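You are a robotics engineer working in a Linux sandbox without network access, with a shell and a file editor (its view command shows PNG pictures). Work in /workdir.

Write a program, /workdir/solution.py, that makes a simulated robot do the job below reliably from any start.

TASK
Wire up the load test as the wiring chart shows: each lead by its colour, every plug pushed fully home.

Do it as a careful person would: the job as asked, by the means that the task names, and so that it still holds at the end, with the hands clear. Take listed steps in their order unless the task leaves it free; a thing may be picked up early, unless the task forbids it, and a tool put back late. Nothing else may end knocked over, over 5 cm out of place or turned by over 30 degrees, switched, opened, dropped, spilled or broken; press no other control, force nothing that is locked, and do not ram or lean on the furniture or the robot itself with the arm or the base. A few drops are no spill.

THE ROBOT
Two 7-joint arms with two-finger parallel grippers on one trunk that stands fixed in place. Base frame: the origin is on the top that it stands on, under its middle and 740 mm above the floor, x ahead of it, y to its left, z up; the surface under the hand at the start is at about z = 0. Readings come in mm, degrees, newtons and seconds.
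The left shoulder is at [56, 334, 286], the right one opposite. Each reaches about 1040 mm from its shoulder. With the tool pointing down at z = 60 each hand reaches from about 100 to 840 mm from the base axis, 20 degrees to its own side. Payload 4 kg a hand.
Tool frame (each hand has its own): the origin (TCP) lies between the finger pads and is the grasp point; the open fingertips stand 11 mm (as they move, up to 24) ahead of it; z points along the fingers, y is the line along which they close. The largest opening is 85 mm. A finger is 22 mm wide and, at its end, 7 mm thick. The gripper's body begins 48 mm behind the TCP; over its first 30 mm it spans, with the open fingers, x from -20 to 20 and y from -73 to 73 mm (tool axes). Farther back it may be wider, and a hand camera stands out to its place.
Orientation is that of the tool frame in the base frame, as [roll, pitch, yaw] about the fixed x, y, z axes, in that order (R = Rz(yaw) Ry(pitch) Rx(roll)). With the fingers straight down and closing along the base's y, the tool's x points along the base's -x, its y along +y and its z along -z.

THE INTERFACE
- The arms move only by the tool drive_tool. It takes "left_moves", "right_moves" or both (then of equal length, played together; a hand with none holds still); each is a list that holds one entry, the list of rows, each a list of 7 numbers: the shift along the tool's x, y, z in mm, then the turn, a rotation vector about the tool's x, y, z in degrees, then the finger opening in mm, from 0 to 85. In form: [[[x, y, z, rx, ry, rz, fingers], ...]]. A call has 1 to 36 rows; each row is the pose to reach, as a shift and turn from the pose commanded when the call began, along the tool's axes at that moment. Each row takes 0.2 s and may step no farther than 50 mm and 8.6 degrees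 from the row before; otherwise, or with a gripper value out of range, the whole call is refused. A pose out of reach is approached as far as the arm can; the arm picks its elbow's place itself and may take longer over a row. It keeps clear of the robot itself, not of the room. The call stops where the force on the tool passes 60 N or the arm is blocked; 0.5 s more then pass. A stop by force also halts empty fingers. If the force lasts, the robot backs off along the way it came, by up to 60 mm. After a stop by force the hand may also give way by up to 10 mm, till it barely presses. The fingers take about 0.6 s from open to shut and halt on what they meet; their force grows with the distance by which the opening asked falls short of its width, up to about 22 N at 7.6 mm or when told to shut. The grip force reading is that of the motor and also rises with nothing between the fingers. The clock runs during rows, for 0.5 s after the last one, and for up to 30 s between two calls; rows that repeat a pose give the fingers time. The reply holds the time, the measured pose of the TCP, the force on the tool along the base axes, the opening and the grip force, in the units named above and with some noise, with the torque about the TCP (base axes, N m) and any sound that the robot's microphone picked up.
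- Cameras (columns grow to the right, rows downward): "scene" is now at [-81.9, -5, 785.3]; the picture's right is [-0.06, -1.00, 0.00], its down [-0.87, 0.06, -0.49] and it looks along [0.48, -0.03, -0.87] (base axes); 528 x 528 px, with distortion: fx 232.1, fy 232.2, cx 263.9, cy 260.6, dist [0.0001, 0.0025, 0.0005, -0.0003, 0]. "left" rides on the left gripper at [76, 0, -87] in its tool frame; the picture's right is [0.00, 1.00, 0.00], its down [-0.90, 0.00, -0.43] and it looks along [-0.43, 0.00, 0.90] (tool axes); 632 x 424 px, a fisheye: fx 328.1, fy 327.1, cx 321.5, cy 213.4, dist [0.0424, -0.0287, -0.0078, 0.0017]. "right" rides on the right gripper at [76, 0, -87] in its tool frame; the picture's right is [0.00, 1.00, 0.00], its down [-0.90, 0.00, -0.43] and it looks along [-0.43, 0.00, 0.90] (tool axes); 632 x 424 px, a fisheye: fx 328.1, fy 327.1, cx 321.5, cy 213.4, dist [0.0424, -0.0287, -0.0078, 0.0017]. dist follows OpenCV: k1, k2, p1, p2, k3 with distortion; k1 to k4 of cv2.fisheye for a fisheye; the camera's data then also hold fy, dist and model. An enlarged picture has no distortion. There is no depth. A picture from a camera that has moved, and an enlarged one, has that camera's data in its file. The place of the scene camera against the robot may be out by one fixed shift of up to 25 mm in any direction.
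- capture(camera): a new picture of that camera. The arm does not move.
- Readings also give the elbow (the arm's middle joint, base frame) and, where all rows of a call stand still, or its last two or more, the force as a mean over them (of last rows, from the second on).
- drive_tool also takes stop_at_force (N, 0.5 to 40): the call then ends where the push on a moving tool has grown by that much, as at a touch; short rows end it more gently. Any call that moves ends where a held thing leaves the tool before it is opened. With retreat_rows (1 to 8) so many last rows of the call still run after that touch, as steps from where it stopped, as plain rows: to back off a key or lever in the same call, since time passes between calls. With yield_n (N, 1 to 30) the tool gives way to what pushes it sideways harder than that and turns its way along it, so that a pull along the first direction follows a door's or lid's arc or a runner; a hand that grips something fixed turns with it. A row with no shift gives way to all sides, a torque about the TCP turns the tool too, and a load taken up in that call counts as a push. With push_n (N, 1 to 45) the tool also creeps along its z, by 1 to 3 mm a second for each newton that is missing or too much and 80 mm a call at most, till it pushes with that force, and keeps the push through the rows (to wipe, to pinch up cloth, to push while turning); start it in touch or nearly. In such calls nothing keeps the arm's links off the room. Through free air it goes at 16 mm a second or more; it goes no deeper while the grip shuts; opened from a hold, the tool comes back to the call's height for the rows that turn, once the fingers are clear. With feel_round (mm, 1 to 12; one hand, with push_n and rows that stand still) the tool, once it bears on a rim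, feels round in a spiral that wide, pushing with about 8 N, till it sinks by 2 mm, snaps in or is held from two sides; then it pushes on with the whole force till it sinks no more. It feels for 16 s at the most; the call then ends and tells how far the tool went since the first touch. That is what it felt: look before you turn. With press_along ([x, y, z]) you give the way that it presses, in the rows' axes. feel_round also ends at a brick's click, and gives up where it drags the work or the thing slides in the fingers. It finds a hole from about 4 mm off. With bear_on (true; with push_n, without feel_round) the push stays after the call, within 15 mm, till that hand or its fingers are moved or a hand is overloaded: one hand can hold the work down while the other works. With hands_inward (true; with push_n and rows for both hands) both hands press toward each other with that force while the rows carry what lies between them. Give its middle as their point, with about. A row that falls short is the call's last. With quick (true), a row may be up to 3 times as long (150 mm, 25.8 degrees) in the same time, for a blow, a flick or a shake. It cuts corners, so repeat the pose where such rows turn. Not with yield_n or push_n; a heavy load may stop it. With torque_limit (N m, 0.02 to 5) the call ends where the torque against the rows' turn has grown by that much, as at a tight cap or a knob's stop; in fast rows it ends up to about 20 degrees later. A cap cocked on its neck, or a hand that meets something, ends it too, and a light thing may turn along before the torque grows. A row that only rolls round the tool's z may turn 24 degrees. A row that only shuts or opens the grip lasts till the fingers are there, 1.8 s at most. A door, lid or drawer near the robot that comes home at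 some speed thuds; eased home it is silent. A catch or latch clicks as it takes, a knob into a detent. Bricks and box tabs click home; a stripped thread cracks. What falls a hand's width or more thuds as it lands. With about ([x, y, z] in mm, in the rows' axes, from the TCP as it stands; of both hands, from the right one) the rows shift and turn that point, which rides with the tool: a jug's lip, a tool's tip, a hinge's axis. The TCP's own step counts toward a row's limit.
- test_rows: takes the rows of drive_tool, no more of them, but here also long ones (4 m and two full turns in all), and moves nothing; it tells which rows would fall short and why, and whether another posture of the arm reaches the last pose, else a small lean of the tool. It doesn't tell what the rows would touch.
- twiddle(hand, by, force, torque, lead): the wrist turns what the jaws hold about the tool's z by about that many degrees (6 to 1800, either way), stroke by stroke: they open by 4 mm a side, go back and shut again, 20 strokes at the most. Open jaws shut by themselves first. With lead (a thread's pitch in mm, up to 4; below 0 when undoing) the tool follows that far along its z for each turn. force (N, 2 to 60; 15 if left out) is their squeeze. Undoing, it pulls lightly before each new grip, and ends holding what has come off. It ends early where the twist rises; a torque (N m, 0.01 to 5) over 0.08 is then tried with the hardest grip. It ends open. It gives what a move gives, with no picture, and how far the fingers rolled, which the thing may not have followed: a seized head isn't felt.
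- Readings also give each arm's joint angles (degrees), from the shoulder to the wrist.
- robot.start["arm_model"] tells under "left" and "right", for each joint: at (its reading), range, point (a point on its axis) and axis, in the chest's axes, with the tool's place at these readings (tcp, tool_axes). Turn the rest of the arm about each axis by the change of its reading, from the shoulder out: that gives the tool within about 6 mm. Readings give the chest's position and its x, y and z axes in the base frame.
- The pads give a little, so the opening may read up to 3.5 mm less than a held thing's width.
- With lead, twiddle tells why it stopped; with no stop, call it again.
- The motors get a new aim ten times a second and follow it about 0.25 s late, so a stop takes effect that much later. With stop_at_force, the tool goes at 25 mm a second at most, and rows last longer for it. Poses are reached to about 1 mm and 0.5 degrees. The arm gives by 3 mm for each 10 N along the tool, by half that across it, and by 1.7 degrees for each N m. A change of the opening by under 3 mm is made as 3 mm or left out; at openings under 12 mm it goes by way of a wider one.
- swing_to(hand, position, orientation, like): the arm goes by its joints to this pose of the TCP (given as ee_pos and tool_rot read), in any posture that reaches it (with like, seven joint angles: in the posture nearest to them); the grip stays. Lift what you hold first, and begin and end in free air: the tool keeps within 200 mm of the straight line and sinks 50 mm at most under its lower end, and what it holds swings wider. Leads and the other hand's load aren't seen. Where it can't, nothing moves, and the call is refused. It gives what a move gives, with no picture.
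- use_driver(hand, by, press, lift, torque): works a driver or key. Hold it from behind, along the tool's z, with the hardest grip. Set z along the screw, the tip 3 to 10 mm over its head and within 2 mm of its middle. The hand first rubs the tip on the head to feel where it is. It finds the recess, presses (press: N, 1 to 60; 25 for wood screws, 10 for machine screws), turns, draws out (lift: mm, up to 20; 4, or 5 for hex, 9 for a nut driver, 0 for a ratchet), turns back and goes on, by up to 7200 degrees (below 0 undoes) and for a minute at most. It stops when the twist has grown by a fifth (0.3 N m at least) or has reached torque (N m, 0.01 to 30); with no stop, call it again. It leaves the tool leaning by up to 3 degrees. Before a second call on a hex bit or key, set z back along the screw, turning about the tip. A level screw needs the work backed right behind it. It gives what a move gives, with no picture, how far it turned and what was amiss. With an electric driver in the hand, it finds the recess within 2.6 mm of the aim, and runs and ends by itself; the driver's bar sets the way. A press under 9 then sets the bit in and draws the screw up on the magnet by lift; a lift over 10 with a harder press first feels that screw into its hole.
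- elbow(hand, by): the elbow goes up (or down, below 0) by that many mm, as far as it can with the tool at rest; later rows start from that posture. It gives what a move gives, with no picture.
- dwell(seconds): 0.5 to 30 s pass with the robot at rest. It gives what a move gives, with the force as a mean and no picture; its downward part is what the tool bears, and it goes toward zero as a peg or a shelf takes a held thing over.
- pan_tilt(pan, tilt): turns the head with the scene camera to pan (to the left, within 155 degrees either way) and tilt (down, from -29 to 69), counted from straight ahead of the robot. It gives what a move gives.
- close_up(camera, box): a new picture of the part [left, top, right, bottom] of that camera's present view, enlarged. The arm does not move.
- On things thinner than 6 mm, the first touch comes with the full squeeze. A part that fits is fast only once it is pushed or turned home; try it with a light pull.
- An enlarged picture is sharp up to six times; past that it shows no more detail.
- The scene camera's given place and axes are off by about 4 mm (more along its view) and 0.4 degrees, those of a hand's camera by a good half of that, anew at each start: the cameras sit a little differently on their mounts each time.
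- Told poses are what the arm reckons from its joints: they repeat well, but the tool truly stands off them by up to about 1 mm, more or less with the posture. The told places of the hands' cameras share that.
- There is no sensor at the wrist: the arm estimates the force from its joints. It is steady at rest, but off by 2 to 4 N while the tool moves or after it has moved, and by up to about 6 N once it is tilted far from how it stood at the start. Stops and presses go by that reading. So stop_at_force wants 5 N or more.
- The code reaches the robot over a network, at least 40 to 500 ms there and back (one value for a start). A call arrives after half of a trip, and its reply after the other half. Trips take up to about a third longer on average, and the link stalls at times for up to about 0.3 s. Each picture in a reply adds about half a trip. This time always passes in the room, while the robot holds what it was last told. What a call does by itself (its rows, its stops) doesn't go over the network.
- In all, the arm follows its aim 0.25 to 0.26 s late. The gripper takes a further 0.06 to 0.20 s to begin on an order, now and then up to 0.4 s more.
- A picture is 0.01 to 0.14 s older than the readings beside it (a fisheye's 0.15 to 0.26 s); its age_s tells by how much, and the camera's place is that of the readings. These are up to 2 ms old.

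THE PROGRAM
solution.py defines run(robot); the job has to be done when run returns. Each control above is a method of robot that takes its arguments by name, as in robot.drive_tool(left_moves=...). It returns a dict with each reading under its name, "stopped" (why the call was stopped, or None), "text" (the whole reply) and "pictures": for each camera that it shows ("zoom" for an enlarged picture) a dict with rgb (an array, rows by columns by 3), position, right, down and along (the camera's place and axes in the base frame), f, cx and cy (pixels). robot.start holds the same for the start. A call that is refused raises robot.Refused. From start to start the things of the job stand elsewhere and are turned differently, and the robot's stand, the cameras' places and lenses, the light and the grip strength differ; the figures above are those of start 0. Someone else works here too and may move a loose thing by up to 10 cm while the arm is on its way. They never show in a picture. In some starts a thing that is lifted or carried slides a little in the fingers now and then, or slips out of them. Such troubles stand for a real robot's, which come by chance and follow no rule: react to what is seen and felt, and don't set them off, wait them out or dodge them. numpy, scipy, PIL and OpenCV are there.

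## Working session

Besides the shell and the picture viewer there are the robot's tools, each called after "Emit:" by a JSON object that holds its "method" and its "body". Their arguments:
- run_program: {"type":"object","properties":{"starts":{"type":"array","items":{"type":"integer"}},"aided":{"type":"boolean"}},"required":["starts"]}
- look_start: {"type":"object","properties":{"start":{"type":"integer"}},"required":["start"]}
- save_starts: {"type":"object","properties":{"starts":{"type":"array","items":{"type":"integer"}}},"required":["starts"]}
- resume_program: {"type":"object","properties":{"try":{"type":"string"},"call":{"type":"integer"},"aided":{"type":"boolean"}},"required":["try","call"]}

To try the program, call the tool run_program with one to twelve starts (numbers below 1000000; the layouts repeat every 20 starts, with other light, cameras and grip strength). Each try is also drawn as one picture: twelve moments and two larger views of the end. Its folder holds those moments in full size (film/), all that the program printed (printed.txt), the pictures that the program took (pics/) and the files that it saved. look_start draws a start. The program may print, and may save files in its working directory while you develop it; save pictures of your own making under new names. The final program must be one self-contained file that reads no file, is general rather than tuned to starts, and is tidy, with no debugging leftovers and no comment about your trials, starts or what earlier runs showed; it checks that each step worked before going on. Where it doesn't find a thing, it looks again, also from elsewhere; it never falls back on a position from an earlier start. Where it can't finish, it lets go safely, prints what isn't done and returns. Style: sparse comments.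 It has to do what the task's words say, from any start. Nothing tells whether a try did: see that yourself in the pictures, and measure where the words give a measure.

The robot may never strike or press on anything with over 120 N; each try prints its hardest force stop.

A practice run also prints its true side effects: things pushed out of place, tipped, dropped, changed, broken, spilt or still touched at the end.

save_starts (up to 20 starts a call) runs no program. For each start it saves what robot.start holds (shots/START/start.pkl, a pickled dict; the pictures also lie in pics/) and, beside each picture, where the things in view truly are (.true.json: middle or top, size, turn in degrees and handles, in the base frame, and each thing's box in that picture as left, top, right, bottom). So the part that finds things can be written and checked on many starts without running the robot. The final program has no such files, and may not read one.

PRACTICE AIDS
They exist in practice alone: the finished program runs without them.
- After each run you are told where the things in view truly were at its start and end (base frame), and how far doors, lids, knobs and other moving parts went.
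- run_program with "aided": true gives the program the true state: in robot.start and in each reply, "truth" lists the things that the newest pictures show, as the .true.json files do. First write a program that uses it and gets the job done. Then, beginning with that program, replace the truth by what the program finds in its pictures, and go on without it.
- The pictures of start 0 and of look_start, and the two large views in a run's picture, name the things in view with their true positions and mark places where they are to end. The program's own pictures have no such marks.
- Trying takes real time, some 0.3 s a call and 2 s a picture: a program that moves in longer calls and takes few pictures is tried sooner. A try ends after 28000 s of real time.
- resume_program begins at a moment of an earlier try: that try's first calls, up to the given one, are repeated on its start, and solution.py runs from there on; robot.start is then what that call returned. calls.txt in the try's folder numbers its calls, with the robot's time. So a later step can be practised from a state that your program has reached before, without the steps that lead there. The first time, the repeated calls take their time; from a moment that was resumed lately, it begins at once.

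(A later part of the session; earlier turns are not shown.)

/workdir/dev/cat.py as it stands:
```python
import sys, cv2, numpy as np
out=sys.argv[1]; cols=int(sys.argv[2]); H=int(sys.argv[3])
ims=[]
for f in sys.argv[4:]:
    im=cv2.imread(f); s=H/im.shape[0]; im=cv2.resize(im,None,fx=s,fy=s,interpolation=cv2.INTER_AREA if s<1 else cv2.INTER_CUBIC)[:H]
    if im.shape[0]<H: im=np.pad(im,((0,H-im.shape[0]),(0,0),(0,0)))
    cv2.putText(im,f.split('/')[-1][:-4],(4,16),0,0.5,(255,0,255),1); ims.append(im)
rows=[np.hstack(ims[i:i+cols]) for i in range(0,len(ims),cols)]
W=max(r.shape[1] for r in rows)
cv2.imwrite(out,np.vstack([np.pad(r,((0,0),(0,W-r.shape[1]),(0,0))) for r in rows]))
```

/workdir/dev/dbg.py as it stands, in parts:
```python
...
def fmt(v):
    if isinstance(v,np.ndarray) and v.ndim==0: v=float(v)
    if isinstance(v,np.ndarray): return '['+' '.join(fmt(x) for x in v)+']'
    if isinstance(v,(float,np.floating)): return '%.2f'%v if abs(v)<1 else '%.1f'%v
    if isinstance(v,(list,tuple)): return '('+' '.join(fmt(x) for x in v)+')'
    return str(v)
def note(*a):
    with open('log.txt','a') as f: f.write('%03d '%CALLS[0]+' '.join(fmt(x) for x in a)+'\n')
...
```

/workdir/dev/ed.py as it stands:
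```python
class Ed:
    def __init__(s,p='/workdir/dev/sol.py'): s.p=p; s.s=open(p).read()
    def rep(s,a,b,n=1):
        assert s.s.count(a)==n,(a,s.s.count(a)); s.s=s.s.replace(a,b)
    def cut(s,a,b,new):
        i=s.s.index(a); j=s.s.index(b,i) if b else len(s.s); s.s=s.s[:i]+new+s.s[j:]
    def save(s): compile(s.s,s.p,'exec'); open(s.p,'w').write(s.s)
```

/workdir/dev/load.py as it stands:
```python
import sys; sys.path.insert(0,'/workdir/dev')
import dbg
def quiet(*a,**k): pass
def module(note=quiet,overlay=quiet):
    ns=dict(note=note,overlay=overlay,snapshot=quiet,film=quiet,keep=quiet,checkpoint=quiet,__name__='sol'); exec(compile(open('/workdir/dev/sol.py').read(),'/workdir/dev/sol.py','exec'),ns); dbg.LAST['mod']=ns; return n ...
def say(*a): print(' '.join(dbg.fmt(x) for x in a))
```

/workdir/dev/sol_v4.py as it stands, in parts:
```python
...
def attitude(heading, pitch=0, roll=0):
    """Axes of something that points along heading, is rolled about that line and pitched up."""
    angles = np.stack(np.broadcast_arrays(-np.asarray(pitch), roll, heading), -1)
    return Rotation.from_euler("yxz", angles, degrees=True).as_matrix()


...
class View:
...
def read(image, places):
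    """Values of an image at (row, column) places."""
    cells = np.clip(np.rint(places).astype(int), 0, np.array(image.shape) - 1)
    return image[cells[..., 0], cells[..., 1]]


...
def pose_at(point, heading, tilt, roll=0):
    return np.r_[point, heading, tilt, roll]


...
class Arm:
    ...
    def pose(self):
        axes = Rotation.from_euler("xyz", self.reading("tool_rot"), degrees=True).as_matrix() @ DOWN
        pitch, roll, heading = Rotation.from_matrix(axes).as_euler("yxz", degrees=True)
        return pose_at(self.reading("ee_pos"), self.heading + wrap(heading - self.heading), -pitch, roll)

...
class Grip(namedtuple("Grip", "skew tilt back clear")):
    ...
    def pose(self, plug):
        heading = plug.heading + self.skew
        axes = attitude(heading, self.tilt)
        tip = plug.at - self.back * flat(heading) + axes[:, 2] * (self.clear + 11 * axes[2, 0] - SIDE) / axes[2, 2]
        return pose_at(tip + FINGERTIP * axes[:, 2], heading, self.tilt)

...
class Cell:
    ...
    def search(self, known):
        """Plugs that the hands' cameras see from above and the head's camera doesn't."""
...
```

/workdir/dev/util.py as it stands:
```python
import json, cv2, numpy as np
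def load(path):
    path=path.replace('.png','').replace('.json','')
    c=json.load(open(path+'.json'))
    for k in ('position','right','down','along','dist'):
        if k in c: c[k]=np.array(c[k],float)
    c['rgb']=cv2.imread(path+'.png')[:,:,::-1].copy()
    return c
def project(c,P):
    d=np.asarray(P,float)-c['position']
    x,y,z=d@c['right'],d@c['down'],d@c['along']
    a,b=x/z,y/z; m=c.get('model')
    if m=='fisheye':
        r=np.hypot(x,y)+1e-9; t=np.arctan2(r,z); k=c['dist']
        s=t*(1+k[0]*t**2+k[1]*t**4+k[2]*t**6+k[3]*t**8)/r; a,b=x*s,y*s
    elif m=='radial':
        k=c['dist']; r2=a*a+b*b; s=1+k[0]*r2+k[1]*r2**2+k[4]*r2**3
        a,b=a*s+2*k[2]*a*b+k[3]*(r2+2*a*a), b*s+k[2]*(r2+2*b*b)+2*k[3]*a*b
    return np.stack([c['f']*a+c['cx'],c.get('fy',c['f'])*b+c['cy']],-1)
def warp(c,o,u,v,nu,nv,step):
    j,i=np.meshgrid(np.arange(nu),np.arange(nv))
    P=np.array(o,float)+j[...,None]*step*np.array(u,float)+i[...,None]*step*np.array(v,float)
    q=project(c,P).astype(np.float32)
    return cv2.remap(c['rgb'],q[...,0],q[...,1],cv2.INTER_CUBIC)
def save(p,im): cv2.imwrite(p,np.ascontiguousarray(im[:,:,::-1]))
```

```bash
cd /workdir; sed -n '/^117 /,/^142 /p' runs/019_start105/log.txt | cut -c1-170; sed -n '/^12[89] /,/^142 /p' runs/019_start105/moves.txt | cut -c1-330; ls runs/019_start105/o1[23]*
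```

```text
117 unit supply 0.99 0.00 (1 0)
117 unit load 0.97 0.00 (1 0)
117 plugs ((yel [213.8 -298.0] 276.0 0.97) (yel [169.0 122.0] 90.0 0.96) (gre [172.5 -73.0] 30.0 0.94) (blu [247.6 179.0] 78.0 0.88) (blu [167.6 -234.0] 264.0 0.86) (bla 
117 steps ((connect -4.2) (haul -1.9) (connect 2.5) (connect 2.9))
117 PLAN left (green [172.5 -73.0 6.0] 30.0 0.94) (20 17 2.5 0.50) 7 0 None slide 0 3.8
120 closely [4.6 6.7 0.00] -0.33 1.0
120    err [3.7 5.2 -7.0] pitch 0 2
124 gripped [-0.07 -0.20 0.33 -0.11 0.10 0.19] 12.0
125 lying 4.8 0.00 1.0
125    err [7.1 8.6 -6.0] pitch 0 3
128 hold [-2.3 -0.80 -11.3] 0.99
128    err [7.7 -0.66 -8.2] pitch 1 9
130 ring 7 [0.00 0.25 1.8] 0.99
133 pushed 11 False 6.4
134 pushed 24 False 5.5
135 pushed 28 False 2.0
136 FAILED
142 unit supply 0.99 0.00 (1 0)
129 374 drive l [300.3 -101.5 60.0] F[0.00 0.70 0.40] g12.0 q[ 62  40 -11 103  41  38  75] el[188  89 605]  
131 376 drive l [317.9 -100.3 59.9] F[-0.60 -0.40 0.10] g12.0 q[ 49  43 -21  97  31  42  91] el[252 117 593]  
132 377 drive l [321.0 -101.2 59.7] F[-0.60 0.20 0.40] g12.0 q[ 48  43 -21  96  31  43  92] el[254 117 591]  
133 380 drive l [339.1 -101.2 60.1] F[-1.7 0.60 -0.50] g12.0 q[ 46  44 -22  94  31  44  95] el[266 121 586] {'stop_at_force': 11} ["stopped in row 14 (left hand): the force on the tool changed by as much as was asked; the commanded pose now lies on the row's line, as far along as the tool got"]
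134 383 drive l [340.1 -101.5 60.5] F[-1.5 1.4 -1.5] g12.0 q[ 46  44 -22  94  31  45  95] el[269 122 585] {'stop_at_force': 24} ["stopped in row 11 (left hand): the force on the tool changed by as much as was asked; the commanded pose now lies on the row's line, as far along as the tool got"]
135 388 drive l [344.1 -101.8 57.8] F[-28.0 5.7 -1.3] g12.0 q[ 44  46 -24  92  30  46  97] el[278 123 580] {'push_n': 28} 
136 390 drive l [344.1 -101.8 58.0] F[-0.80 1.9 -1.4] g0.0 q[ 44  46 -24  92  30  46  97] el[278 123 580]  
137 392 drive l [344.1 -101.8 58.0] F[-0.40 1.6 -1.3] g24.1 q[ 44  46 -24  92  30  46  97] el[278 123 580]  
138 394 drive l [353.9 -100.5 203.6] F[0.30 0.80 0.00] g24.1 q[ 41  34 -29  83  25  64 103] el[241 179 635]  
139 397 swing l [419.4 394.7 491.8] F[1.2 0.70 -1.2] g24.1 q[ 14 -12  10  91  16  75 150] el[-28 359 695]  
143 414 swing l [318.3 -72.6 189.4] F[0.40 1.4 0.60] g24.1 q[57 27 -9 95 18 56 98] el[169 171 660]  
144 415 drive l [318.6 -72.1 95.1] F[1.1 -0.20 1.0] g24.1 q[ 59  35  -6 102  22  41  92] el[188 123 629]  
146 417 drive l [327.7 -70.9 51.3] F[0.70 1.8 -0.40] g24.1 q[ 58  40  -5 103  24  34  91] el[204 100 606]  
147 420 drive l [332.3 -71.0 26.0] F[0.60 0.60 0.50] g24.1 q[ 59  43  -3 104  25  31  90] el[209  85 593] {'stop_at_force': 10} 
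148 421 drive l [332.0 -71.0 26.3] F[0.40 1.3 0.80] g12.0 q[ 59  43  -4 104  25  31  90] el[209  85 593]  
150 425 drive l [323.3 -71.7 90.1] F[-0.40 1.0 0.00] g12.0 q[ 59  35  -6 102  22  39  93] el[191 122 626] {'stop_at_force': 12} 
151 427 drive l [296.9 -101.2 52.9] F[-0.20 0.70 -0.30] g12.0 q[ 56  42 -12  98  19  39  99] el[221  99 598]  
153 429 drive l [302.4 -101.9 57.6] F[0.10 0.90 -1.0] g12.0 q[ 70  40   0 103  28  33  86] el[154  75 607]  
155 431 drive l [318.9 -100.7 57.8] F[1.2 0.70 -0.10] g12.0 q[60 41 -6 99 23 37 96] el[200  90 602]  
156 432 drive l [322.4 -100.9 57.9] F[1.1 0.70 0.30] g12.0 q[60 41 -5 99 24 36 95] el[199  92 603]  
157 436 drive l [344.2 -101.2 56.3] F[-0.60 0.40 -2.8] g12.0 q[57 42 -7 97 24 37 98] el[215  93 598] {'stop_at_force': 11} ["stopped in row 17 (left hand): the force on the tool changed by as much as was asked; the commanded pose now lies on the row's line, as far along as the tool got"]
158 440 drive l [348.8 -101.2 56.5] F[-0.90 -0.30 -3.1] g12.0 q[56 42 -7 96 24 38 99] el[221  95 596] {'stop_at_force': 24} ['heard: snap', "stopped in row 13 (left hand): the force on the tool changed by as much as was asked; the commanded pose now lies on the row's line, as far along as the tool got"]
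159 441 drive l [349.1 -101.3 58.4] F[0.00 -0.10 -0.40] g24.1 q[57 42 -7 96 24 38 99] el[217  96 598]  
160 443 drive l [338.7 -100.9 200.6] F[-0.30 0.70 -0.30] g24.1 q[ 55  29 -11  88  18  58 105] el[183 162 651]  
161 446 swing l [419.6 395.1 491.9] F[-0.10 1.5 -1.2] g24.1 q[ 15 -12  10  90  16  75 150] el[-27 358 697]  
165 461 swing l [204.7 -280.3 189.5] F[1.0 1.5 1.4] g24.1 q[ 72  41 -10  69  12  59 158] el[150  65 601]  
166 462 drive l [204.9 -280.5 95.0] F[0.50 1.4 0.30] g30.0 q[ 72  47  -9  76  12  46 157] el[156  35 570]  
168 464 drive l [210.0 -287.5 50.6] F[0.50 1.7 -1.0] g30.0 q[ 72  52  -9  76  14  41 158] el[167  16 545]  
169 466 drive l [212.4 -292.9 27.2] F[-0.60 2.3 -0.20] g30.0 q[ 72  54  -9  75  15  40 158] el[170   5 529] {'stop_at_force': 10} 
170 468 drive l [212.2 -293.0 27.3] F[-1.0 2.5 0.00] g12.0 q[ 72  55  -9  74  15  40 158] el[170   4 528]  
171 470 drive l [212.3 -292.9 27.2] F[-0.70 2.2 -0.10] g12.0 q[ 72  55  -9  74  15  40 158] el[170   4 528]  
173 482 drive l [230.7 -193.3 278.3] F[0.30 0.50 0.00] g12.0 q[ 71  21  -3  88   6  50 138] el[114 187 677] {'stop_at_force': 12} 
174 494 drive l [260.7 -77.3 519.3] F[-0.40 1.2 -0.50] g12.0 q[75  2 -2 74 21 79 97] el[ 69 317 706] {'stop_at_force': 12} 
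175 498 drive l [222.1 -40.5 309.9] F[-1.1 0.80 -0.90] g12.0 q[ 69  11  -2  93   8  72 105] el[ 94 252 697]  
176 502 drive l [298.0 71.1 53.9] F[0.50 0.10 -1.1] g12.0 q[ 53  29   4 126   3  20 126] el[188 165 651]  
178 504 drive l [305.5 71.7 57.7] F[0.00 1.3 -1.4] g12.0 q[ 78  30  25 133  11   9 111] el[109 118 646]  
180 506 drive l [321.0 72.9 57.4] F[-0.20 1.3 -0.70] g12.0 q[ 57  29   9 127   9  17 121] el[177 157 651]  
181 507 drive l [324.2 72.8 56.2] F[-0.60 1.7 -0.40] g12.0 q[ 56  29   8 127   9  17 121] el[180 156 650]  
182 511 drive l [342.6 73.4 56.7] F[-1.0 0.90 0.00] g12.0 q[ 52  30   6 124   9  19 124] el[196 162 646] {'stop_at_force': 11} ["stopped in row 15 (left hand): the force on the tool changed by as much as was asked; the commanded pose now lies on the row's line, as far along as the tool got"]
183 514 drive l [348.5 72.8 56.6] F[-0.90 1.5 -0.70] g12.0 q[ 51  31   5 123  10  20 124] el[201 163 645] {'stop_at_force': 24} ['heard: snap', "stopped in row 12 (left hand): the force on the tool changed by as much as was asked; the commanded pose now lies on the row's line, as far along as the tool got"]
184 515 drive l [348.6 73.3 55.9] F[0.20 0.80 -0.60] g24.1 q[ 51  31   6 124  10  18 123] el[199 163 645]  
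185 517 drive l [340.7 73.2 200.4] F[-0.60 -0.30 -0.30] g24.1 q[ 49  12   1 114   8  46 126] el[125 263 696]  
186 520 swing l [419.7 395.5 492.0] F[-0.50 0.70 -1.2] g24.1 q[ 15 -12  11  91  16  75 150] el[-28 360 696]  
190 532 swing l [178.5 -68.0 189.9] F[0.60 0.90 -0.50] g24.1 q[ 63  17 -17 111  16  43 134] el[120 220 688]  
191 533 drive l [179.0 -68.2 99.0] F[0.20 1.7 -0.50] g26.9 q[ 69  27 -11 119  24  27 126] el[133 153 661]  
193 535 drive l [185.1 -75.9 54.0] F[-0.90 1.9 0.90] g26.9 q[ 72  33  -6 119  28  20 121] el[136 111 637]  
194 537 drive l [189.4 -79.2 29.6] F[-0.80 1.4 1.0] g26.9 q[ 73  37  -3 119  30  15 119] el[136  88 622] {'stop_at_force': 10} 
195 539 drive l [189.3 -79.3 29.7] F[-1.1 1.2 1.1] g12.0 q[ 73  37  -3 119  30  15 119] el[136  88 621]  
197 542 drive l [182.6 -73.1 90.4] F[-0.60 0.70 -1.3] g12.0 q[ 70  28  -9 118  24  25 125] el[133 144 656] {'stop_at_force': 12} 
198 546 drive l [296.3 -52.7 56.7] F[-0.10 -0.50 -0.50] g12.0 q[ 59  37  -2 107  10  33 110] el[192 112 620]  
200 548 drive l [301.4 -52.6 60.5] F[0.00 0.90 -0.10] g12.0 q[ 76  36  11 112  20  26  94] el[123  88 624]  
202 550 drive l [317.9 -53.2 61.0] F[-0.90 0.90 -0.70] g12.0 q[ 64  36   3 108  15  30 104] el[172 105 623]  
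203 551 drive l [320.9 -53.4 61.1] F[-0.40 0.80 0.30] g12.0 q[ 64  36   3 108  16  30 105] el[173 105 623]  
204 555 drive l [342.3 -52.6 59.8] F[-0.40 -0.30 -2.4] g12.0 q[ 60  37   1 106  16  31 107] el[192 107 617] {'stop_at_force': 11} ["stopped in row 16 (left hand): the force on the tool changed by as much as was asked; the commanded pose now lies on the row's line, as far along as the tool got"]
205 558 drive l [343.6 -52.7 59.8] F[-0.20 0.70 -2.1] g12.0 q[ 59  38   0 105  16  32 107] el[194 109 617] {'stop_at_force': 24} ["stopped in row 10 (left hand): the force on the tool changed by as much as was asked; the commanded pose now lies on the row's line, as far along as the tool got"]
206 562 drive l [354.0 -53.1 58.6] F[-26.7 4.3 0.30] g12.0 q[ 57  39  -1 103  16  33 109] el[208 110 613] {'push_n': 28} ['heard: snap']
207 564 drive l [353.9 -53.2 58.8] F[-0.80 0.40 0.00] g24.1 q[ 57  39  -1 103  17  34 109] el[208 111 613]  
208 566 drive l [359.1 -52.9 202.4] F[-1.1 0.60 0.40] g24.1 q[ 55  25  -4  95  13  54 114] el[168 185 666]  
209 569 swing l [419.6 395.7 492.3] F[0.80 -0.50 -2.5] g24.1 q[ 15 -12  10  90  16  75 150] el[-26 359 696]  
213 586 swing r [165.9 -80.2 189.7] F[-0.10 0.30 -1.3] g24.1 q[ 65  21 -11 109  10  73   7] el[ 130 -191  677]  
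214 587 drive r [165.9 -79.2 91.0] F[-0.40 1.3 -0.10] g24.1 q[ 66  33 -10 115  13  56   3] el[ 156 -121  639]  
216 589 drive r [167.9 -92.5 49.8] F[0.50 0.60 -1.5] g24.1 q[ 66  37  -9 119  15  48   1] el[168 -96 619]  
217 591 drive r [168.7 -103.3 27.4] F[0.00 1.0 -0.50] g24.1 q[ 65  40  -8 121  17  43   0] el[176 -83 606] {'stop_at_force': 10} 
218 593 drive r [168.7 -103.2 27.5] F[-0.10 1.0 -0.20] g12.3 q[ 65  40  -8 121  17  43   0] el[176 -83 606]  
220 615 drive r [257.9 45.6 519.8] F[0.80 2.3 0.60] g12.3 q[ 57   1 -21  73  23  85 100] el[  70 -325  706] {'stop_at_force': 12} 
221 619 drive r [203.6 165.6 322.4] F[0.10 1.3 1.3] g12.3 q[ 68  28 -25  70  27  83  86] el[ 139 -147  657]  
222 624 drive r [294.5 258.6 58.0] F[0.40 1.7 0.20] g12.3 q[ 60  58 -23  62  28  62  93] el[243 -22 507]  
224 626 drive r [298.4 260.2 62.6] F[1.5 0.40 -1.5] g12.3 q[ 67  56 -17  67  36  58  84] el[197 -10 521]  
226 628 drive r [310.2 259.5 56.4] F[-1.2 1.1 1.9] g12.3 q[ 71  56 -12  69  40  57  78] el[177   0 518]  
227 629 drive r [313.0 259.4 57.4] F[0.60 1.3 0.80] g12.3 q[ 71  56 -12  69  41  56  79] el[177   0 520]  
228 633 drive r [334.2 260.5 56.6] F[-1.8 5.6 -2.8] g12.3 q[ 69  57 -13  67  40  56  81] el[191  -2 513] {'stop_at_force': 11} ["stopped in row 17 (right hand): the force on the tool changed by as much as was asked; the commanded pose now lies on the row's line, as far along as the tool got"]
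229 636 drive r [338.9 260.8 56.3] F[-0.60 3.4 -3.1] g12.3 q[ 68  57 -13  66  40  57  82] el[194  -1 512] {'stop_at_force': 24} ['heard: snap', "stopped in row 13 (right hand): the force on the tool changed by as much as was asked; the commanded pose now lies on the row's line, as far along as the tool got"]
230 638 drive r [339.0 260.5 57.3] F[1.3 0.60 -1.5] g24.1 q[ 68  57 -13  67  41  56  81] el[193  -3 515]  
231 640 drive r [318.9 259.7 200.4] F[0.70 2.0 0.00] g24.1 q[ 69  47 -16  60  36  72  89] el[173 -43 572]  
232 644 swing r [419.9 -395.3 491.5] F[-0.90 3.3 0.00] g24.1 q[ 14 -12  10  91  16  75 150] el[ -28 -359  696]  
236 658 swing r [152.4 93.2 189.7] F[3.1 0.20 -0.80] g24.1 q[ 76  28 -11  93  15  66  44] el[ 113 -136  656]  
237 659 drive r [151.8 93.0 94.5] F[1.6 0.60 -0.80] g24.1 q[ 77  36 -10 100  19  52  39] el[120 -87 624]  
239 661 drive r [158.7 88.4 51.1] F[0.60 0.40 -1.0] g24.1 q[ 77  41  -8 101  19  46  35] el[127 -61 601]  
240 663 drive r [161.5 86.2 26.0] F[0.20 0.90 0.60] g24.1 q[ 77  43  -6 103  19  42  35] el[126 -48 591] {'stop_at_force': 10} 
241 665 drive r [161.5 86.3 26.2] F[0.30 1.0 0.80] g12.0 q[ 77  43  -6 103  19  42  35] el[126 -48 591]  
243 669 drive r [156.0 92.0 90.1] F[1.8 -0.10 0.70] g12.0 q[77 37 -9 99 17 51 37] el[121 -83 621] {'stop_at_force': 12} 
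244 672 drive r [294.8 131.6 53.1] F[1.6 -1.0 -1.9] g12.0 q[ 53  45 -20  92  27  44  92] el[245 -94 581]  
246 674 drive r [300.8 132.4 59.8] F[0.70 -0.60 -0.50] g12.0 q[ 65  43 -10  97  37  40  79] el[186 -72 593]  
248 676 drive r [319.8 130.8 58.1] F[0.60 1.7 -0.30] g12.0 q[ 53  45 -18  91  29  44  92] el[243 -94 582]  
249 677 drive r [322.1 130.7 57.4] F[0.10 0.30 0.40] g12.0 q[ 53  45 -18  91  30  44  92] el[244 -94 581]  
250 681 drive r [343.2 131.8 56.9] F[-0.50 0.10 0.50] g12.0 q[ 50  46 -19  89  29  46  95] el[257 -95 575] {'stop_at_force': 11} ["stopped in row 16 (right hand): the force on the tool changed by as much as was asked; the commanded pose now lies on the row's line, as far along as the tool got"]
251 684 drive r [348.0 131.9 56.3] F[-0.70 2.2 -6.0] g12.0 q[ 50  47 -19  88  30  46  96] el[261 -98 573] {'stop_at_force': 24} ['heard: snap', "stopped in row 12 (right hand): the force on the tool changed by as much as was asked; the commanded pose now lies on the row's line, as far along as the tool got"]
252 685 drive r [348.2 130.9 58.0] F[-1.1 2.2 -0.10] g24.1 q[ 50  46 -19  88  30  46  95] el[257 -97 574]  
253 687 drive r [340.6 130.3 200.3] F[0.60 1.3 0.50] g24.1 q[ 48  36 -25  80  24  65 101] el[ 227 -150  628]  
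254 691 swing r [420.0 -395.4 492.5] F[-1.0 0.40 0.70] g24.1 q[ 13 -12  10  90  16  75 150] el[ -28 -357  696]  
258 701 swing r [232.2 162.3 190.0] F[-0.10 2.1 0.00] g24.1 q[ 66  28 -10  92  12  49 147] el[ 146 -148  655]  
259 702 drive r [232.1 161.7 94.6] F[3.0 0.70 -0.60] g26.9 q[ 68  36  -7  99  15  34 143] el[158 -99 624]  
261 704 drive r [237.9 168.1 50.9] F[1.2 -0.30 -0.90] g26.9 q[ 67  41  -7 100  18  29 144] el[173 -74 599]  
262 706 drive r [241.0 171.8 26.3] F[-0.20 0.20 0.70] g26.9 q[ 67  44  -7  99  19  26 143] el[179 -57 584] {'stop_at_force': 10} 
263 708 drive r [241.2 171.6 26.2] F[0.00 0.40 -1.2] g12.0 q[ 67  44  -6  99  19  26 143] el[177 -58 585]  
265 722 drive r [273.2 141.8 238.7] F[1.2 1.6 -1.0] g12.0 q[ 67  22  -4  93  14  51 134] el[ 126 -181  674] {'stop_at_force': 12} 
266 736 drive r [259.4 -47.5 519.8] F[1.0 0.30 -1.2] g12.0 q[ 70  -2  -6  75  25  98 108] el[  60 -347  706] {'stop_at_force': 12} 
267 740 drive r [222.4 -171.4 310.6] F[1.1 1.1 -1.6] g12.0 q[ 68  -2   4 111  14  83 113] el[  56 -351  706]  
268 744 drive r [298.1 -250.3 50.3] F[0.80 2.1 -2.2] g12.0 q[ 58  35  15 132  27  32 110] el[ 195 -123  627]  
270 747 drive r [302.4 -249.4 55.3] F[1.3 1.9 -3.6] g12.0 q[ 76  37  29 140  40  20  93] el[127 -80 617]  
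272 748 drive r [318.7 -250.1 54.3] F[-0.10 0.10 -1.3] g12.0 q[ 65  36  22 135  36  26 102] el[ 169 -105  624]  
273 750 drive r [322.2 -251.3 54.3] F[-0.20 -1.3 -1.8] g12.0 q[ 64  36  22 135  36  26 102] el[ 173 -107  624]  
274 753 drive r [340.5 -251.0 53.8] F[-0.40 0.00 0.30] g12.0 q[ 60  36  21 132  36  27 105] el[ 187 -113  623] {'stop_at_force': 11} ["stopped in row 13 (right hand): the force on the tool changed by as much as was asked; the commanded pose now lies on the row's line, as far along as the tool got"]
275 756 drive r [346.6 -250.8 53.8] F[3.0 2.6 -1.2] g12.0 q[ 59  36  19 131  36  28 106] el[ 195 -116  622] {'stop_at_force': 24} ['heard: snap', "stopped in row 11 (right hand): the force on the tool changed by as much as was asked; the commanded pose now lies on the row's line, as far along as the tool got"]
276 757 drive r [346.5 -251.0 52.8] F[0.60 1.5 -2.9] g24.1 q[ 59  36  20 131  36  28 105] el[ 193 -114  621]  
277 759 drive r [336.0 -228.2 200.6] F[-0.10 -1.4 -1.9] g24.1 q[ 60  14  14 121  28  59 119] el[ 116 -240  692]  
278 762 swing r [420.3 -395.2 492.1] F[-1.0 1.2 -2.0] g24.1 q[ 14 -12  10  90  16  75 150] el[ -26 -358  697]  
282 773 swing l [137.0 -105.3 189.9] F[-1.0 0.10 -0.60] g24.1 q[77 31 -9 88 10 70 23] el[111 118 645]  
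283 775 drive l [136.7 -104.6 94.7] F[-1.9 -0.30 0.80] g24.1 q[78 39 -8 94 12 57 20] el[120  71 612]  
285 777 drive l [140.7 -96.5 51.1] F[-0.40 0.70 -0.20] g24.1 q[77 43 -8 97 13 50 19] el[127  51 593]  
286 779 drive l [144.0 -91.8 26.0] F[-0.60 0.90 -0.10] g24.1 q[77 45 -7 99 14 46 18] el[127  39 583] {'stop_at_force': 10} 
287 781 drive l [143.7 -91.8 26.4] F[-1.7 1.2 1.2] g12.0 q[77 45 -7 99 14 46 18] el[127  39 583]  
289 784 drive l [140.5 -99.5 89.9] F[-0.70 -0.30 -1.1] g12.0 q[77 39 -9 95 13 56 19] el[124  72 612] {'stop_at_force': 12} 
290 788 drive l [300.9 29.4 52.4] F[0.50 0.40 0.00] g12.0 q[ 39  34 -20 119  34  28  93] el[245 183 633]  
292 791 drive l [308.1 29.6 58.5] F[-0.20 0.50 0.20] g12.0 q[ 60  31  -2 126  49  21  71] el[172 142 644]  
294 792 drive l [323.8 30.7 57.1] F[-0.60 1.3 -1.1] g12.0 q[ 40  34 -17 119  36  28  91] el[240 182 635]  
295 794 drive l [327.3 30.8 56.9] F[-0.80 1.5 -1.1] g12.0 q[ 41  34 -17 119  37  28  91] el[239 180 636]  
296 797 drive l [344.9 30.6 57.8] F[-2.6 0.10 -1.0] g12.0 q[ 37  35 -18 116  36  29  95] el[253 188 632] {'stop_at_force': 11} ["stopped in row 14 (left hand): the force on the tool changed by as much as was asked; the commanded pose now lies on the row's line, as far along as the tool got"]
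297 800 drive l [350.0 31.0 57.5] F[-2.9 1.5 1.7] g12.0 q[ 36  35 -19 116  36  29  96] el[257 190 629] {'stop_at_force': 24} ['heard: snap', "stopped in row 11 (left hand): the force on the tool changed by as much as was asked; the commanded pose now lies on the row's line, as far along as the tool got"]
298 801 drive l [349.9 31.1 56.3] F[-2.1 1.1 -0.20] g24.1 q[ 37  35 -18 116  37  29  94] el[254 187 630]  
299 803 drive l [342.3 31.1 200.4] F[-0.60 0.50 -0.50] g24.1 q[ 27  20 -31 107  22  52 110] el[190 270 682]  
300 806 swing l [419.7 394.9 492.5] F[-1.7 -1.2 -1.8] g24.1 q[ 14 -12  10  90  16  75 150] el[-26 358 697]  
runs/019_start105/o120.jpg
runs/019_start105/o125.jpg
runs/019_start105/o128.jpg
```

```bash
cd /workdir; grep -n "ring \| sockets\|unit" runs/019_start107/log.txt | cut -c1-200; ls runs/019_start107/pics | sed -n 1,12p;  ls runs/019_start107/pics | wc -l; sed -n 1,5p runs/019_start107/calls.txt
```

```text
4:022 sockets [-17.1 -9.8 -1.1] 5 [366.3 209.5 366.5 161.4 366.8 75.5 366.8 33.4 366.8 -26.5 366.8 -68.1 363.7 -155.5 363.7 -204.7 363.8 -317.9 363.8 -367.1]
18:051 ring 0 [0.02 -3.5 2.8] 1.3
22:062 unit supply 0.97 0.00 (-2 -1)
27:073 unit supply 0.97 0.00 (-2 -1)
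31:084 unit supply 0.97 0.00 (-2 -1)
42:096 ring 2 [0.00 -0.25 0.00] 1.2
45:106 unit supply 0.97 0.00 (-2 -1)
56:121 ring 4 [0.00 0.25 -0.25] 1.2
59:131 unit supply 0.97 0.00 (-2 -1)
60:131 unit board 1.00 0.00 (1 0)
71:143 ring 6 [0.00 3.0 1.5] 1.0
74:153 unit supply 0.97 0.00 (-2 -1)
75:153 unit board 1.00 0.00 (1 0)
76:153 unit ammeter 0.99 0.00 (1 0)
84:164 unit supply 0.97 0.00 (-2 -1)
85:164 unit board 1.00 0.00 (1 0)
86:164 unit ammeter 0.99 0.00 (1 0)
97:177 ring 1 [0.01 -2.5 2.2] 1.2
101:188 unit supply 0.98 1.0 (0 -1)
102:188 unit board 1.00 0.00 (1 0)
103:188 unit ammeter 0.99 0.00 (1 0)
117:206 ring 3 [0.00 -3.2 2.8] 1.0
121:217 unit supply 0.98 1.0 (0 -1)
122:217 unit board 1.00 0.00 (-1 0)
123:217 unit ammeter 0.99 0.00 (1 0)
127:228 unit supply 0.98 1.0 (0 -1)
128:228 unit board 1.00 0.00 (-1 0)
129:228 unit ammeter 0.99 0.00 (1 0)
140:242 ring 8 [0.00 7.2 2.0] 0.50
143:252 unit supply 0.98 1.0 (1 -1)
144:252 unit board 1.00 0.00 (-1 0)
145:252 unit ammeter 0.99 0.00 (1 0)
156:264 ring 7 [0.00 4.2 1.2] 1.3
159:274 unit supply 0.98 1.0 (0 -1)
160:274 unit board 1.00 0.00 (-1 0)
161:274 unit ammeter 0.99 0.00 (1 0)
172:289 ring 5 [0.00 -0.75 0.00] 0.94
175:299 unit supply 0.98 1.0 (0 -1)
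176:299 unit ammeter 0.99 0.00 (1 0)
187:311 ring 9 [0.00 8.8 1.0] 0.34
189:319 unit supply 0.98 1.0 (0 -1)
190:319 unit ammeter 0.99 0.00 (1 0)
201:331 ring 9 [0.00 8.8 0.75] 0.33
203:339 unit supply 0.98 1.0 (1 -1)
204:339 unit ammeter 0.99 0.00 (1 0)
215:352 ring 9 [0.00 9.0 0.75] 0.32
217:360 unit supply 0.98 1.0 (0 -1)
218:360 unit ammeter 0.99 0.00 (1 0)
229:373 ring 9 [0.00 8.5 1.5] 0.47
232:384 unit supply 0.98 1.0 (0 -1)
233:384 unit ammeter 0.99 0.00 (1 0)
234:384 unit load 0.98 0.00 (1 0)
000_left.json
000_left.png
000_right.json
000_right.png
000_scene.json
000_scene.png
005_zoom.json
005_zoom.png
011_zoom.json
011_zoom.png
015_scene.json
015_scene.png
244
1 2.3 s drive_tool
2 4.6 s swing_to
3 6.5 s drive_tool
4 6.7 s close_up
5 8.7 s drive_tool
```

```bash
cd /workdir; grep -h " lens" runs/019_start107/log.txt; for r in runs/019*; do echo $r $(grep -h " lens" $r/log.txt | cut -c10- | tr '\n' ' ') ; done | cut -c1-230; grep -h " sockets" runs/019*/log.txt | cut -c1-190; sed -n 1,12p runs/019_start107/moves.txt | cut -c1-130
```

```text
004 lens left [-1.5 2.1 -1.5] [0.00 -0.00 -0.00]
009 lens right [-4.5 -4.9 1.7] [-0.32 -0.16 0.45]
runs/019_start100 left [0.10 0.15 -1.1] [0.00 -0.00 -0.05] right [0.81 -3.2 -0.69] [0.00 0.00 -0.00]
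runs/019_start101 left [-0.82 0.50 -1.9] [0.00 -0.00 -0.00] right [0.79 0.99 -0.45] [0.00 -0.00 0.05]
runs/019_start104 left [0.91 0.25 1.0] [0.00 -0.00 -0.00] right [-0.91 -0.26 -3.0] [0.00 0.00 -0.05]
runs/019_start105 left [2.1 -1.9 -2.9] [0.00 0.00 -0.06] right [-0.92 -0.16 2.7] [-0.10 -0.05 0.10]
runs/019_start106 left [-2.5 0.62 -1.0] [0.00 -0.00 -0.00] right [-0.72 2.8 -3.8] [-0.10 -0.05 0.09]
runs/019_start107 left [-1.5 2.1 -1.5] [0.00 -0.00 -0.00] right [-4.5 -4.9 1.7] [-0.32 -0.16 0.45]
runs/019_start108 left [0.40 0.20 1.3] [0.00 -0.00 0.10] right [1.1 -1.7 -4.4] [0.00 0.00 -0.00]
runs/019_start109 left [-1.0 0.81 3.1] [0.00 -0.00 0.05] right [1.3 -0.56 -1.2] [0.00 -0.00 -0.06]
runs/019_start114 left [0.71 1.1 -0.14] [0.00 -0.00 -0.00] right [-4.8 -3.2 7.4] [0.54 0.27 -0.75] right [2.9 0.23 -1.2] [0.06 0.00 -0.12]
runs/019_start117 left [-0.10 1.6 3.1] [0.00 -0.00 0.05] right [-9.7 -1.9 20.2] [nan nan nan] right [0.71 3.0 3.7] [0.00 -0.00 -0.15]
runs/019_start118 left [-1.3 0.25 1.4] [0.00 -0.00 -0.00] right [3.7 -0.04 -0.70] [0.00 0.00 -0.00]
runs/019_start119 left [1.6 -0.30 -0.88] [0.00 0.00 -0.00] right [-6.7 -2.5 8.8] [0.65 0.33 -0.90] right [-0.65 -0.06 1.9] [0.07 0.00 -0.15]
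022 sockets [-19.8 -1.4 -15.5] 5 [366.9 310.2 367.3 261.9 368.0 175.7 368.4 133.5 369.0 73.7 369.4 31.2 366.6 -52.2 366.7 -100.3 367.1 -209.9 367.1 -257.8]
022 sockets [-5.5 13.3 -20.8] 5 [367.8 309.0 367.8 261.2 367.8 174.9 367.8 132.7 367.8 72.5 367.6 30.5 367.6 -53.8 367.4 -102.1 367.0 -212.2 366.7 -260.5]
022 sockets [8.3 18.3 -19.2] 5 [367.3 307.6 367.5 259.6 368.0 173.9 368.0 131.9 368.3 72.1 368.3 29.9 368.7 -54.6 367.1 -85.0 365.4 -211.4 365.4 -259.4]
022 sockets [3.1 9.4 -14.2] 5 [368.0 308.2 368.5 260.4 368.9 174.2 369.1 132.3 369.6 72.3 369.8 30.0 366.5 -53.2 366.3 -101.4 365.8 -211.0 365.6 -259.1]
022 sockets [9.4 -13.2 -20.6] 5 [367.2 257.6 367.2 209.6 367.7 123.7 367.7 81.3 368.0 21.6 368.0 -20.8 368.1 -103.4 368.1 -151.5 368.0 -261.6 368.0 -309.5]
022 sockets [-17.1 -9.8 -1.1] 5 [366.3 209.5 366.5 161.4 366.8 75.5 366.8 33.4 366.8 -26.5 366.8 -68.1 363.7 -155.5 363.7 -204.7 363.8 -317.9 363.8 -367.1]
022 sockets [-1.8 13.9 -17.1] 5 [317.3 359.0 317.1 310.9 316.4 225.3 316.2 183.3 316.0 123.5 315.8 81.8 316.3 -4.0 316.1 -52.0 315.9 -162.1 315.9 -210.4]
032 sockets [-11.9 0.81 -21.5] 5 [315.8 257.1 316.0 209.6 316.3 123.9 316.3 81.9 316.5 22.5 316.5 -19.5 317.8 -103.8 318.0 -151.8 298.3 -267.9 300.5 -314.7]
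024 sockets [12.5 3.9 -14.3] 5 [366.6 207.8 366.9 160.0 367.2 73.7 367.2 32.0 367.5 -28.3 367.8 -71.0 368.0 -152.6 368.3 -200.7 368.8 -311.7 369.0 -359.9]
024 sockets [5.2 10.9 -27.6] 5 [318.7 258.9 318.9 210.8 318.8 124.7 318.8 82.7 319.1 22.9 319.1 -19.2 319.5 -103.6 321.7 -120.9 318.0 -261.8 317.8 -309.5]
022 sockets [5.9 -19.0 -17.1] 5 [368.3 308.4 368.6 260.2 368.8 174.3 369.0 132.0 369.5 71.8 369.5 29.3 368.3 -53.2 368.3 -101.6 368.3 -211.9 368.3 -260.3]
024 sockets [11.1 -10.6 -17.4] 5 [367.0 209.5 367.0 161.8 366.8 75.5 366.8 33.1 366.8 -26.8 366.5 -69.0 369.3 -154.5 369.3 -202.5 369.3 -313.5 369.1 -361.6]
001 2 drive l [365.5 87.6 419.8] F[-0.20 -1.0 0.20] g30.5 q[ 25  11 -16  73   3  95 138] el[135 300 699]  
002 5 swing l [419.3 395.3 491.7] F[0.90 -2.0 0.10] g30.5 q[ 14 -12  10  90  16  75 150] el[-27 358 697]  
003 6 drive l [419.6 394.8 491.4] F[0.90 -2.1 0.10] g85.2 q[ 14 -12  10  90  16  75 150] el[-27 358 697]  
005 9 drive l [419.6 394.8 491.6] F[0.90 -1.8 0.50] g29.5 q[ 14 -12  10  90  16  75 150] el[-27 358 697]  
006 10 drive r [419.6 -304.5 419.9] F[0.10 -0.80 -0.60] g29.5 q[-50  30 -95  77  31 103 141] el[ 182 -498  652]  
007 16 swing r [420.1 -394.8 492.1] F[0.40 -0.30 0.20] g29.5 q[ 12 -12   9  90  16  75 151] el[ -28 -356  697]  
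008 18 drive r [420.2 -394.7 492.1] F[0.30 -0.30 0.10] g85.2 q[ 12 -12   9  90  16  75 151] el[ -27 -355  696]  
010 20 drive r [420.2 -394.6 492.0] F[0.50 -0.30 0.10] g30.5 q[ 12 -12   9  90  16  75 151] el[ -27 -355  696]  
013 23 swing l [419.6 394.8 491.6] F[1.0 -1.8 0.50] g29.5 q[ 14 -12  10  90  16  75 150] el[-27 358 697]  
014 24 swing r [420.2 -394.6 492.0] F[0.40 -0.30 0.10] g30.5 q[ 12 -12   9  90  16  75 151] el[ -27 -355  696]  
017 33 swing l [338.0 73.8 229.3] F[1.5 0.80 0.70] g29.5 q[ 28  11 -23 111  15  53 119] el[133 296 699]  
019 36 swing l [420.2 395.4 491.9] F[1.0 -0.50 0.90] g29.5 q[ 14 -12  10  90  16  75 151] el[-25 356 696]  
```

```bash
cd /workdir; python dev/cat.py dev/v.png 2 420 runs/019_start107/pics/005_zoom.png runs/019_start107/pics/011_zoom.png runs/019_start114/pics/011_zoom.png runs/019_start119/pics/011_zoom.png; ls runs/019_start114/pics | sed -n 7,14p; cat runs/019_start107/pics/011_zoom.json; sed -n 1,14p runs/019_start107/calls.txt
```

```text
005_zoom.json
005_zoom.png
012_zoom.json
012_zoom.png
015_zoom.json
015_zoom.png
018_scene.json
018_scene.png
{"position": [321.1, -347.7, 530.1], "right": [0.4216, 0.9068, 0.0006], "down": [0.513, -0.239, 0.8245], "along": [0.7478, -0.3472, -0.5659], "f": 480.0, "cx": 322.8, "cy": 224.5, "age_s": 0.219}1 2.3 s drive_tool
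2 4.6 s swing_to
3 6.5 s drive_tool
4 6.7 s close_up
5 8.7 s drive_tool
6 10.4 s drive_tool
7 16.1 s swing_to
8 18.1 s drive_tool
9 18.3 s close_up
10 20.2 s drive_tool
11 21.4 s pan_tilt
12 21.7 s capture
13 22.7 s swing_to
14 23.6 s swing_to[ WARN:0@0.074] global loadsave.cpp:275 findDecoder imread_('runs/019_start114/pics/011_zoom.png'): can't open/read file: check file path/integrity
Traceback (most recent call last):
  File "/workdir/dev/cat.py", line 5, in <module>
    im=cv2.imread(f); s=H/im.shape[0]; im=cv2.resize(im,None,fx=s,fy=s,interpolation=cv2.INTER_AREA if s<1 else cv2.INTER_CUBIC)[:H]
                          ^^^^^^^^
AttributeError: 'NoneType' object has no attribute 'shape'
```

```bash
cd /workdir; python dev/cat.py dev/v.png 2 420 runs/019_start107/pics/011_zoom.png runs/019_start114/pics/012_zoom.png runs/019_start114/pics/015_zoom.png runs/019_start107/pics/005_zoom.png
```

```text
(no output)
```

View /workdir/dev/v.png

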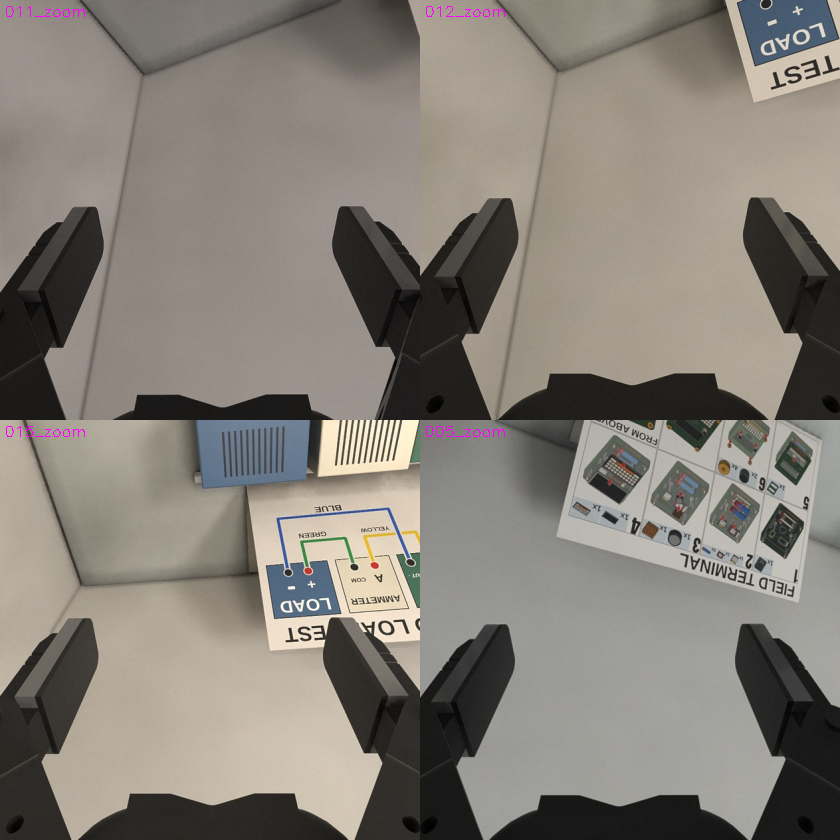

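```bash
cd /workdir; cat > /tmp/e1.py <<'E'
import sys; sys.path.insert(0,'/workdir/dev')
from ed import Ed
e=Ed()
e.rep("light = np.percentile(light, 15, axis=0)\n","light = grey_closing(np.percentile(light, 15, axis=0), 35, mode=\"nearest\")\n")
e.rep("from scipy.optimize import minimize\n","from scipy.ndimage import grey_closing\nfrom scipy.optimize import minimize\n")
e.rep("np.linalg.norm(rest) < .7","np.linalg.norm(rest) < .3")
e.rep("""            found.append((red[row, column] + min(window.max(), .5), pair))
""","""            if window.max() > .2 and 38 < np.linalg.norm(pair[0] - pair[1]) < 54:
                found.append((red[row, column] + min(window.max(), .5), pair))
""")
e.rep("""        self.sockets = np.vstack([seen[k] for k in range(5)])
        eye = np.linalg.lstsq(np.vstack(across), (across @ self.sockets[..., None]).ravel(), rcond=None)[0]
""","""        self.sockets = np.vstack([seen[k] for k in range(5)])
        eye = np.linalg.lstsq(np.vstack(across), (across @ self.sockets[..., None]).ravel(), rcond=None)[0]
        note("residual", np.linalg.norm(across @ (self.sockets - eye)[..., None], axis=1).max())  #dbg
        if np.linalg.norm(across @ (self.sockets - eye)[..., None], axis=1).max() > 8:
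            return False
""")
e.save()
E
python /tmp/e1.py; cat > dev/t19.py <<'E'
import sys; sys.path.insert(0,'/workdir/dev')
from load import *
import util,glob,re,numpy as np,cv2,dbg
ns=module(); globals().update({k:v for k,v in ns.items() if k[0]!='_'})
old=dict(note=quiet); exec(open('dev/sol_v4.py').read(),old)
for run in sorted(glob.glob('runs/01[79]*')):
    calls=[int(l.split()[0]) for l in open(run+'/calls.txt') if l[0].isdigit() and 'close_up' in l]
    pics=sorted(glob.glob(run+'/pics/*_zoom.png'),key=lambda f:int(f.split('/')[-1].split('_')[0])); pic=dict(zip(calls,pics))
    mv={int(l.split()[0]):l for l in open(run+'/moves.txt')}; seen=set(); line=run[5:]
    for l in open(run+'/log.txt'):
        if ' lens' not in l or l.split()[2] in seen: continue
        n=int(l.split()[0]); name=l.split()[2]; seen.add(name); side=1 if name=='left' else -1
        at=np.array(re.search(r'\[([^\]]*)\]',mv[n-1])[1].split(),float); pose=pose_at(at,25*side,30)
        for f in (old['finger_offset'],finger_offset):
            v=View(util.load(pic[n])); o=f(v,pose,85.2); v.position+=attitude(*pose[3:])@np.nan_to_num(o); r=f(v,pose,85.2)
            line+=' %s/%.2f'%(dbg.fmt(np.round(o+r,1)),np.linalg.norm(r))
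        line+=' |'
    print(line)
E
python dev/t19.py
```

```text
017_start82 [0.10 2.2 -2.9]/0.05 [0.10 2.2 -2.9]/0.05 | [-1.3 0.30 2.6]/0.00 [-1.3 0.30 2.6]/0.00 |
017_start83 [-0.60 2.0 -5.5]/0.01 [-0.60 2.0 -5.4]/0.01 | [1.6 -1.3 -0.60]/0.04 [1.6 -1.3 -0.60]/0.04 |
017_start84 [-1.1 1.0 2.2]/0.22 [-1.1 1.0 2.2]/0.22 | [-0.20 -0.20 2.1]/0.23 [-0.20 -0.20 2.0]/0.15 |
017_start85 [0.00 0.50 1.1]/0.06 [0.00 0.50 1.1]/0.01 | [0.80 -0.20 -5.3]/0.00 [0.80 -0.20 -5.3]/0.00 |
017_start89 [-0.90 1.5 -0.50]/0.00 [-1.0 1.5 -0.30]/0.19 | [nan nan nan]/nan [-1.1 3.2 4.8]/0.00 |
017_start90 [0.90 -1.6 -0.30]/0.00 [1.0 -1.6 -0.40]/0.19 | [-2.6 1.7 -0.10]/0.19 [-2.7 1.8 0.10]/0.00 |
017_start91 [0.00 -1.5 -1.5]/0.05 [0.00 -1.5 -1.5]/0.05 | [2.5 2.1 -1.7]/0.00 [2.5 2.1 -1.7]/0.05 |
017_start92 [0.70 0.20 0.80]/0.05 [0.70 0.20 0.80]/0.05 | [0.90 2.4 -0.20]/0.19 [0.90 2.4 -0.20]/0.00 |
017_start93 [-1.4 -2.2 1.3]/0.05 [-1.4 -2.2 1.4]/0.01 | [0.90 -1.5 -1.2]/0.00 [0.90 -1.5 -1.1]/0.05 |
017_start94 [2.4 -0.20 -1.5]/0.00 [2.4 -0.20 -1.5]/0.00 | [-0.80 0.60 -1.1]/0.18 [-0.80 0.60 -1.1]/0.01 |
017_start95 [0.70 0.90 3.4]/0.00 [0.70 0.90 3.4]/0.00 | [4.3 -0.50 -1.5]/0.05 [4.3 -0.50 -1.5]/0.05 |
017_start96 [0.30 0.90 -2.0]/0.00 [0.30 0.90 -2.0]/0.00 | [-3.0 3.0 2.8]/0.06 [-3.0 3.0 2.8]/0.06 |
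019_start100 [0.30 0.10 -1.5]/0.23 [0.20 0.10 -1.3]/0.01 | [0.90 -3.1 -0.80]/0.05 [0.90 -3.1 -0.80]/0.00 |
019_start101 [-0.90 0.60 -1.7]/0.05 [-0.90 0.60 -1.7]/0.05 | [0.80 0.90 -0.40]/0.00 [0.80 0.90 -0.40]/0.00 |
019_start104 [0.70 0.30 1.3]/0.19 [0.70 0.30 1.3]/0.00 | [-1.4 -0.40 -2.3]/0.10 [-1.4 -0.40 -2.4]/0.00 |
019_start105 [1.9 -1.9 -2.7]/0.06 [1.9 -1.9 -2.6]/0.01 | [-1.0 -0.30 2.8]/0.02 [-1.0 -0.30 2.8]/0.17 |
019_start106 [-2.6 0.60 -0.90]/0.04 [-2.6 0.60 -0.90]/0.04 | [-0.70 2.7 -3.8]/0.01 [-0.70 2.7 -3.8]/0.19 |
019_start107 [-1.4 2.2 -1.6]/0.05 [-1.5 2.2 -1.5]/0.15 | [-4.8 -5.1 2.2]/0.62 [0.90 -2.1 -5.8]/0.05 |
019_start108 [0.40 0.10 1.3]/0.00 [0.30 0.10 1.5]/0.05 | [1.0 -1.7 -4.3]/0.01 [1.0 -1.7 -4.3]/0.01 |
019_start109 [-1.1 0.80 3.3]/0.01 [-1.1 0.80 3.3]/0.01 | [1.2 -0.50 -1.1]/0.01 [1.1 -0.60 -0.90]/0.01 |
019_start114 [0.80 1.3 -0.30]/0.00 [0.80 1.3 -0.30]/0.00 | [-4.6 -2.9 7.1]/0.99 [1.8 0.30 -2.2]/0.05 |
019_start117 [-0.50 1.6 3.8]/0.05 [-0.50 1.6 3.8]/0.05 | [nan nan nan]/nan [0.20 2.7 4.9]/0.00 |
019_start118 [-1.4 0.20 1.5]/0.05 [-1.4 0.20 1.5]/0.05 | [3.3 0.00 -0.00]/0.19 [3.3 0.00 -0.10]/0.00 |
019_start119 [1.8 -0.20 -1.2]/0.01 [1.8 -0.20 -1.2]/0.01 | [-5.9 -2.1 7.7]/1.03 [-0.90 0.20 0.40]/0.00 |
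```

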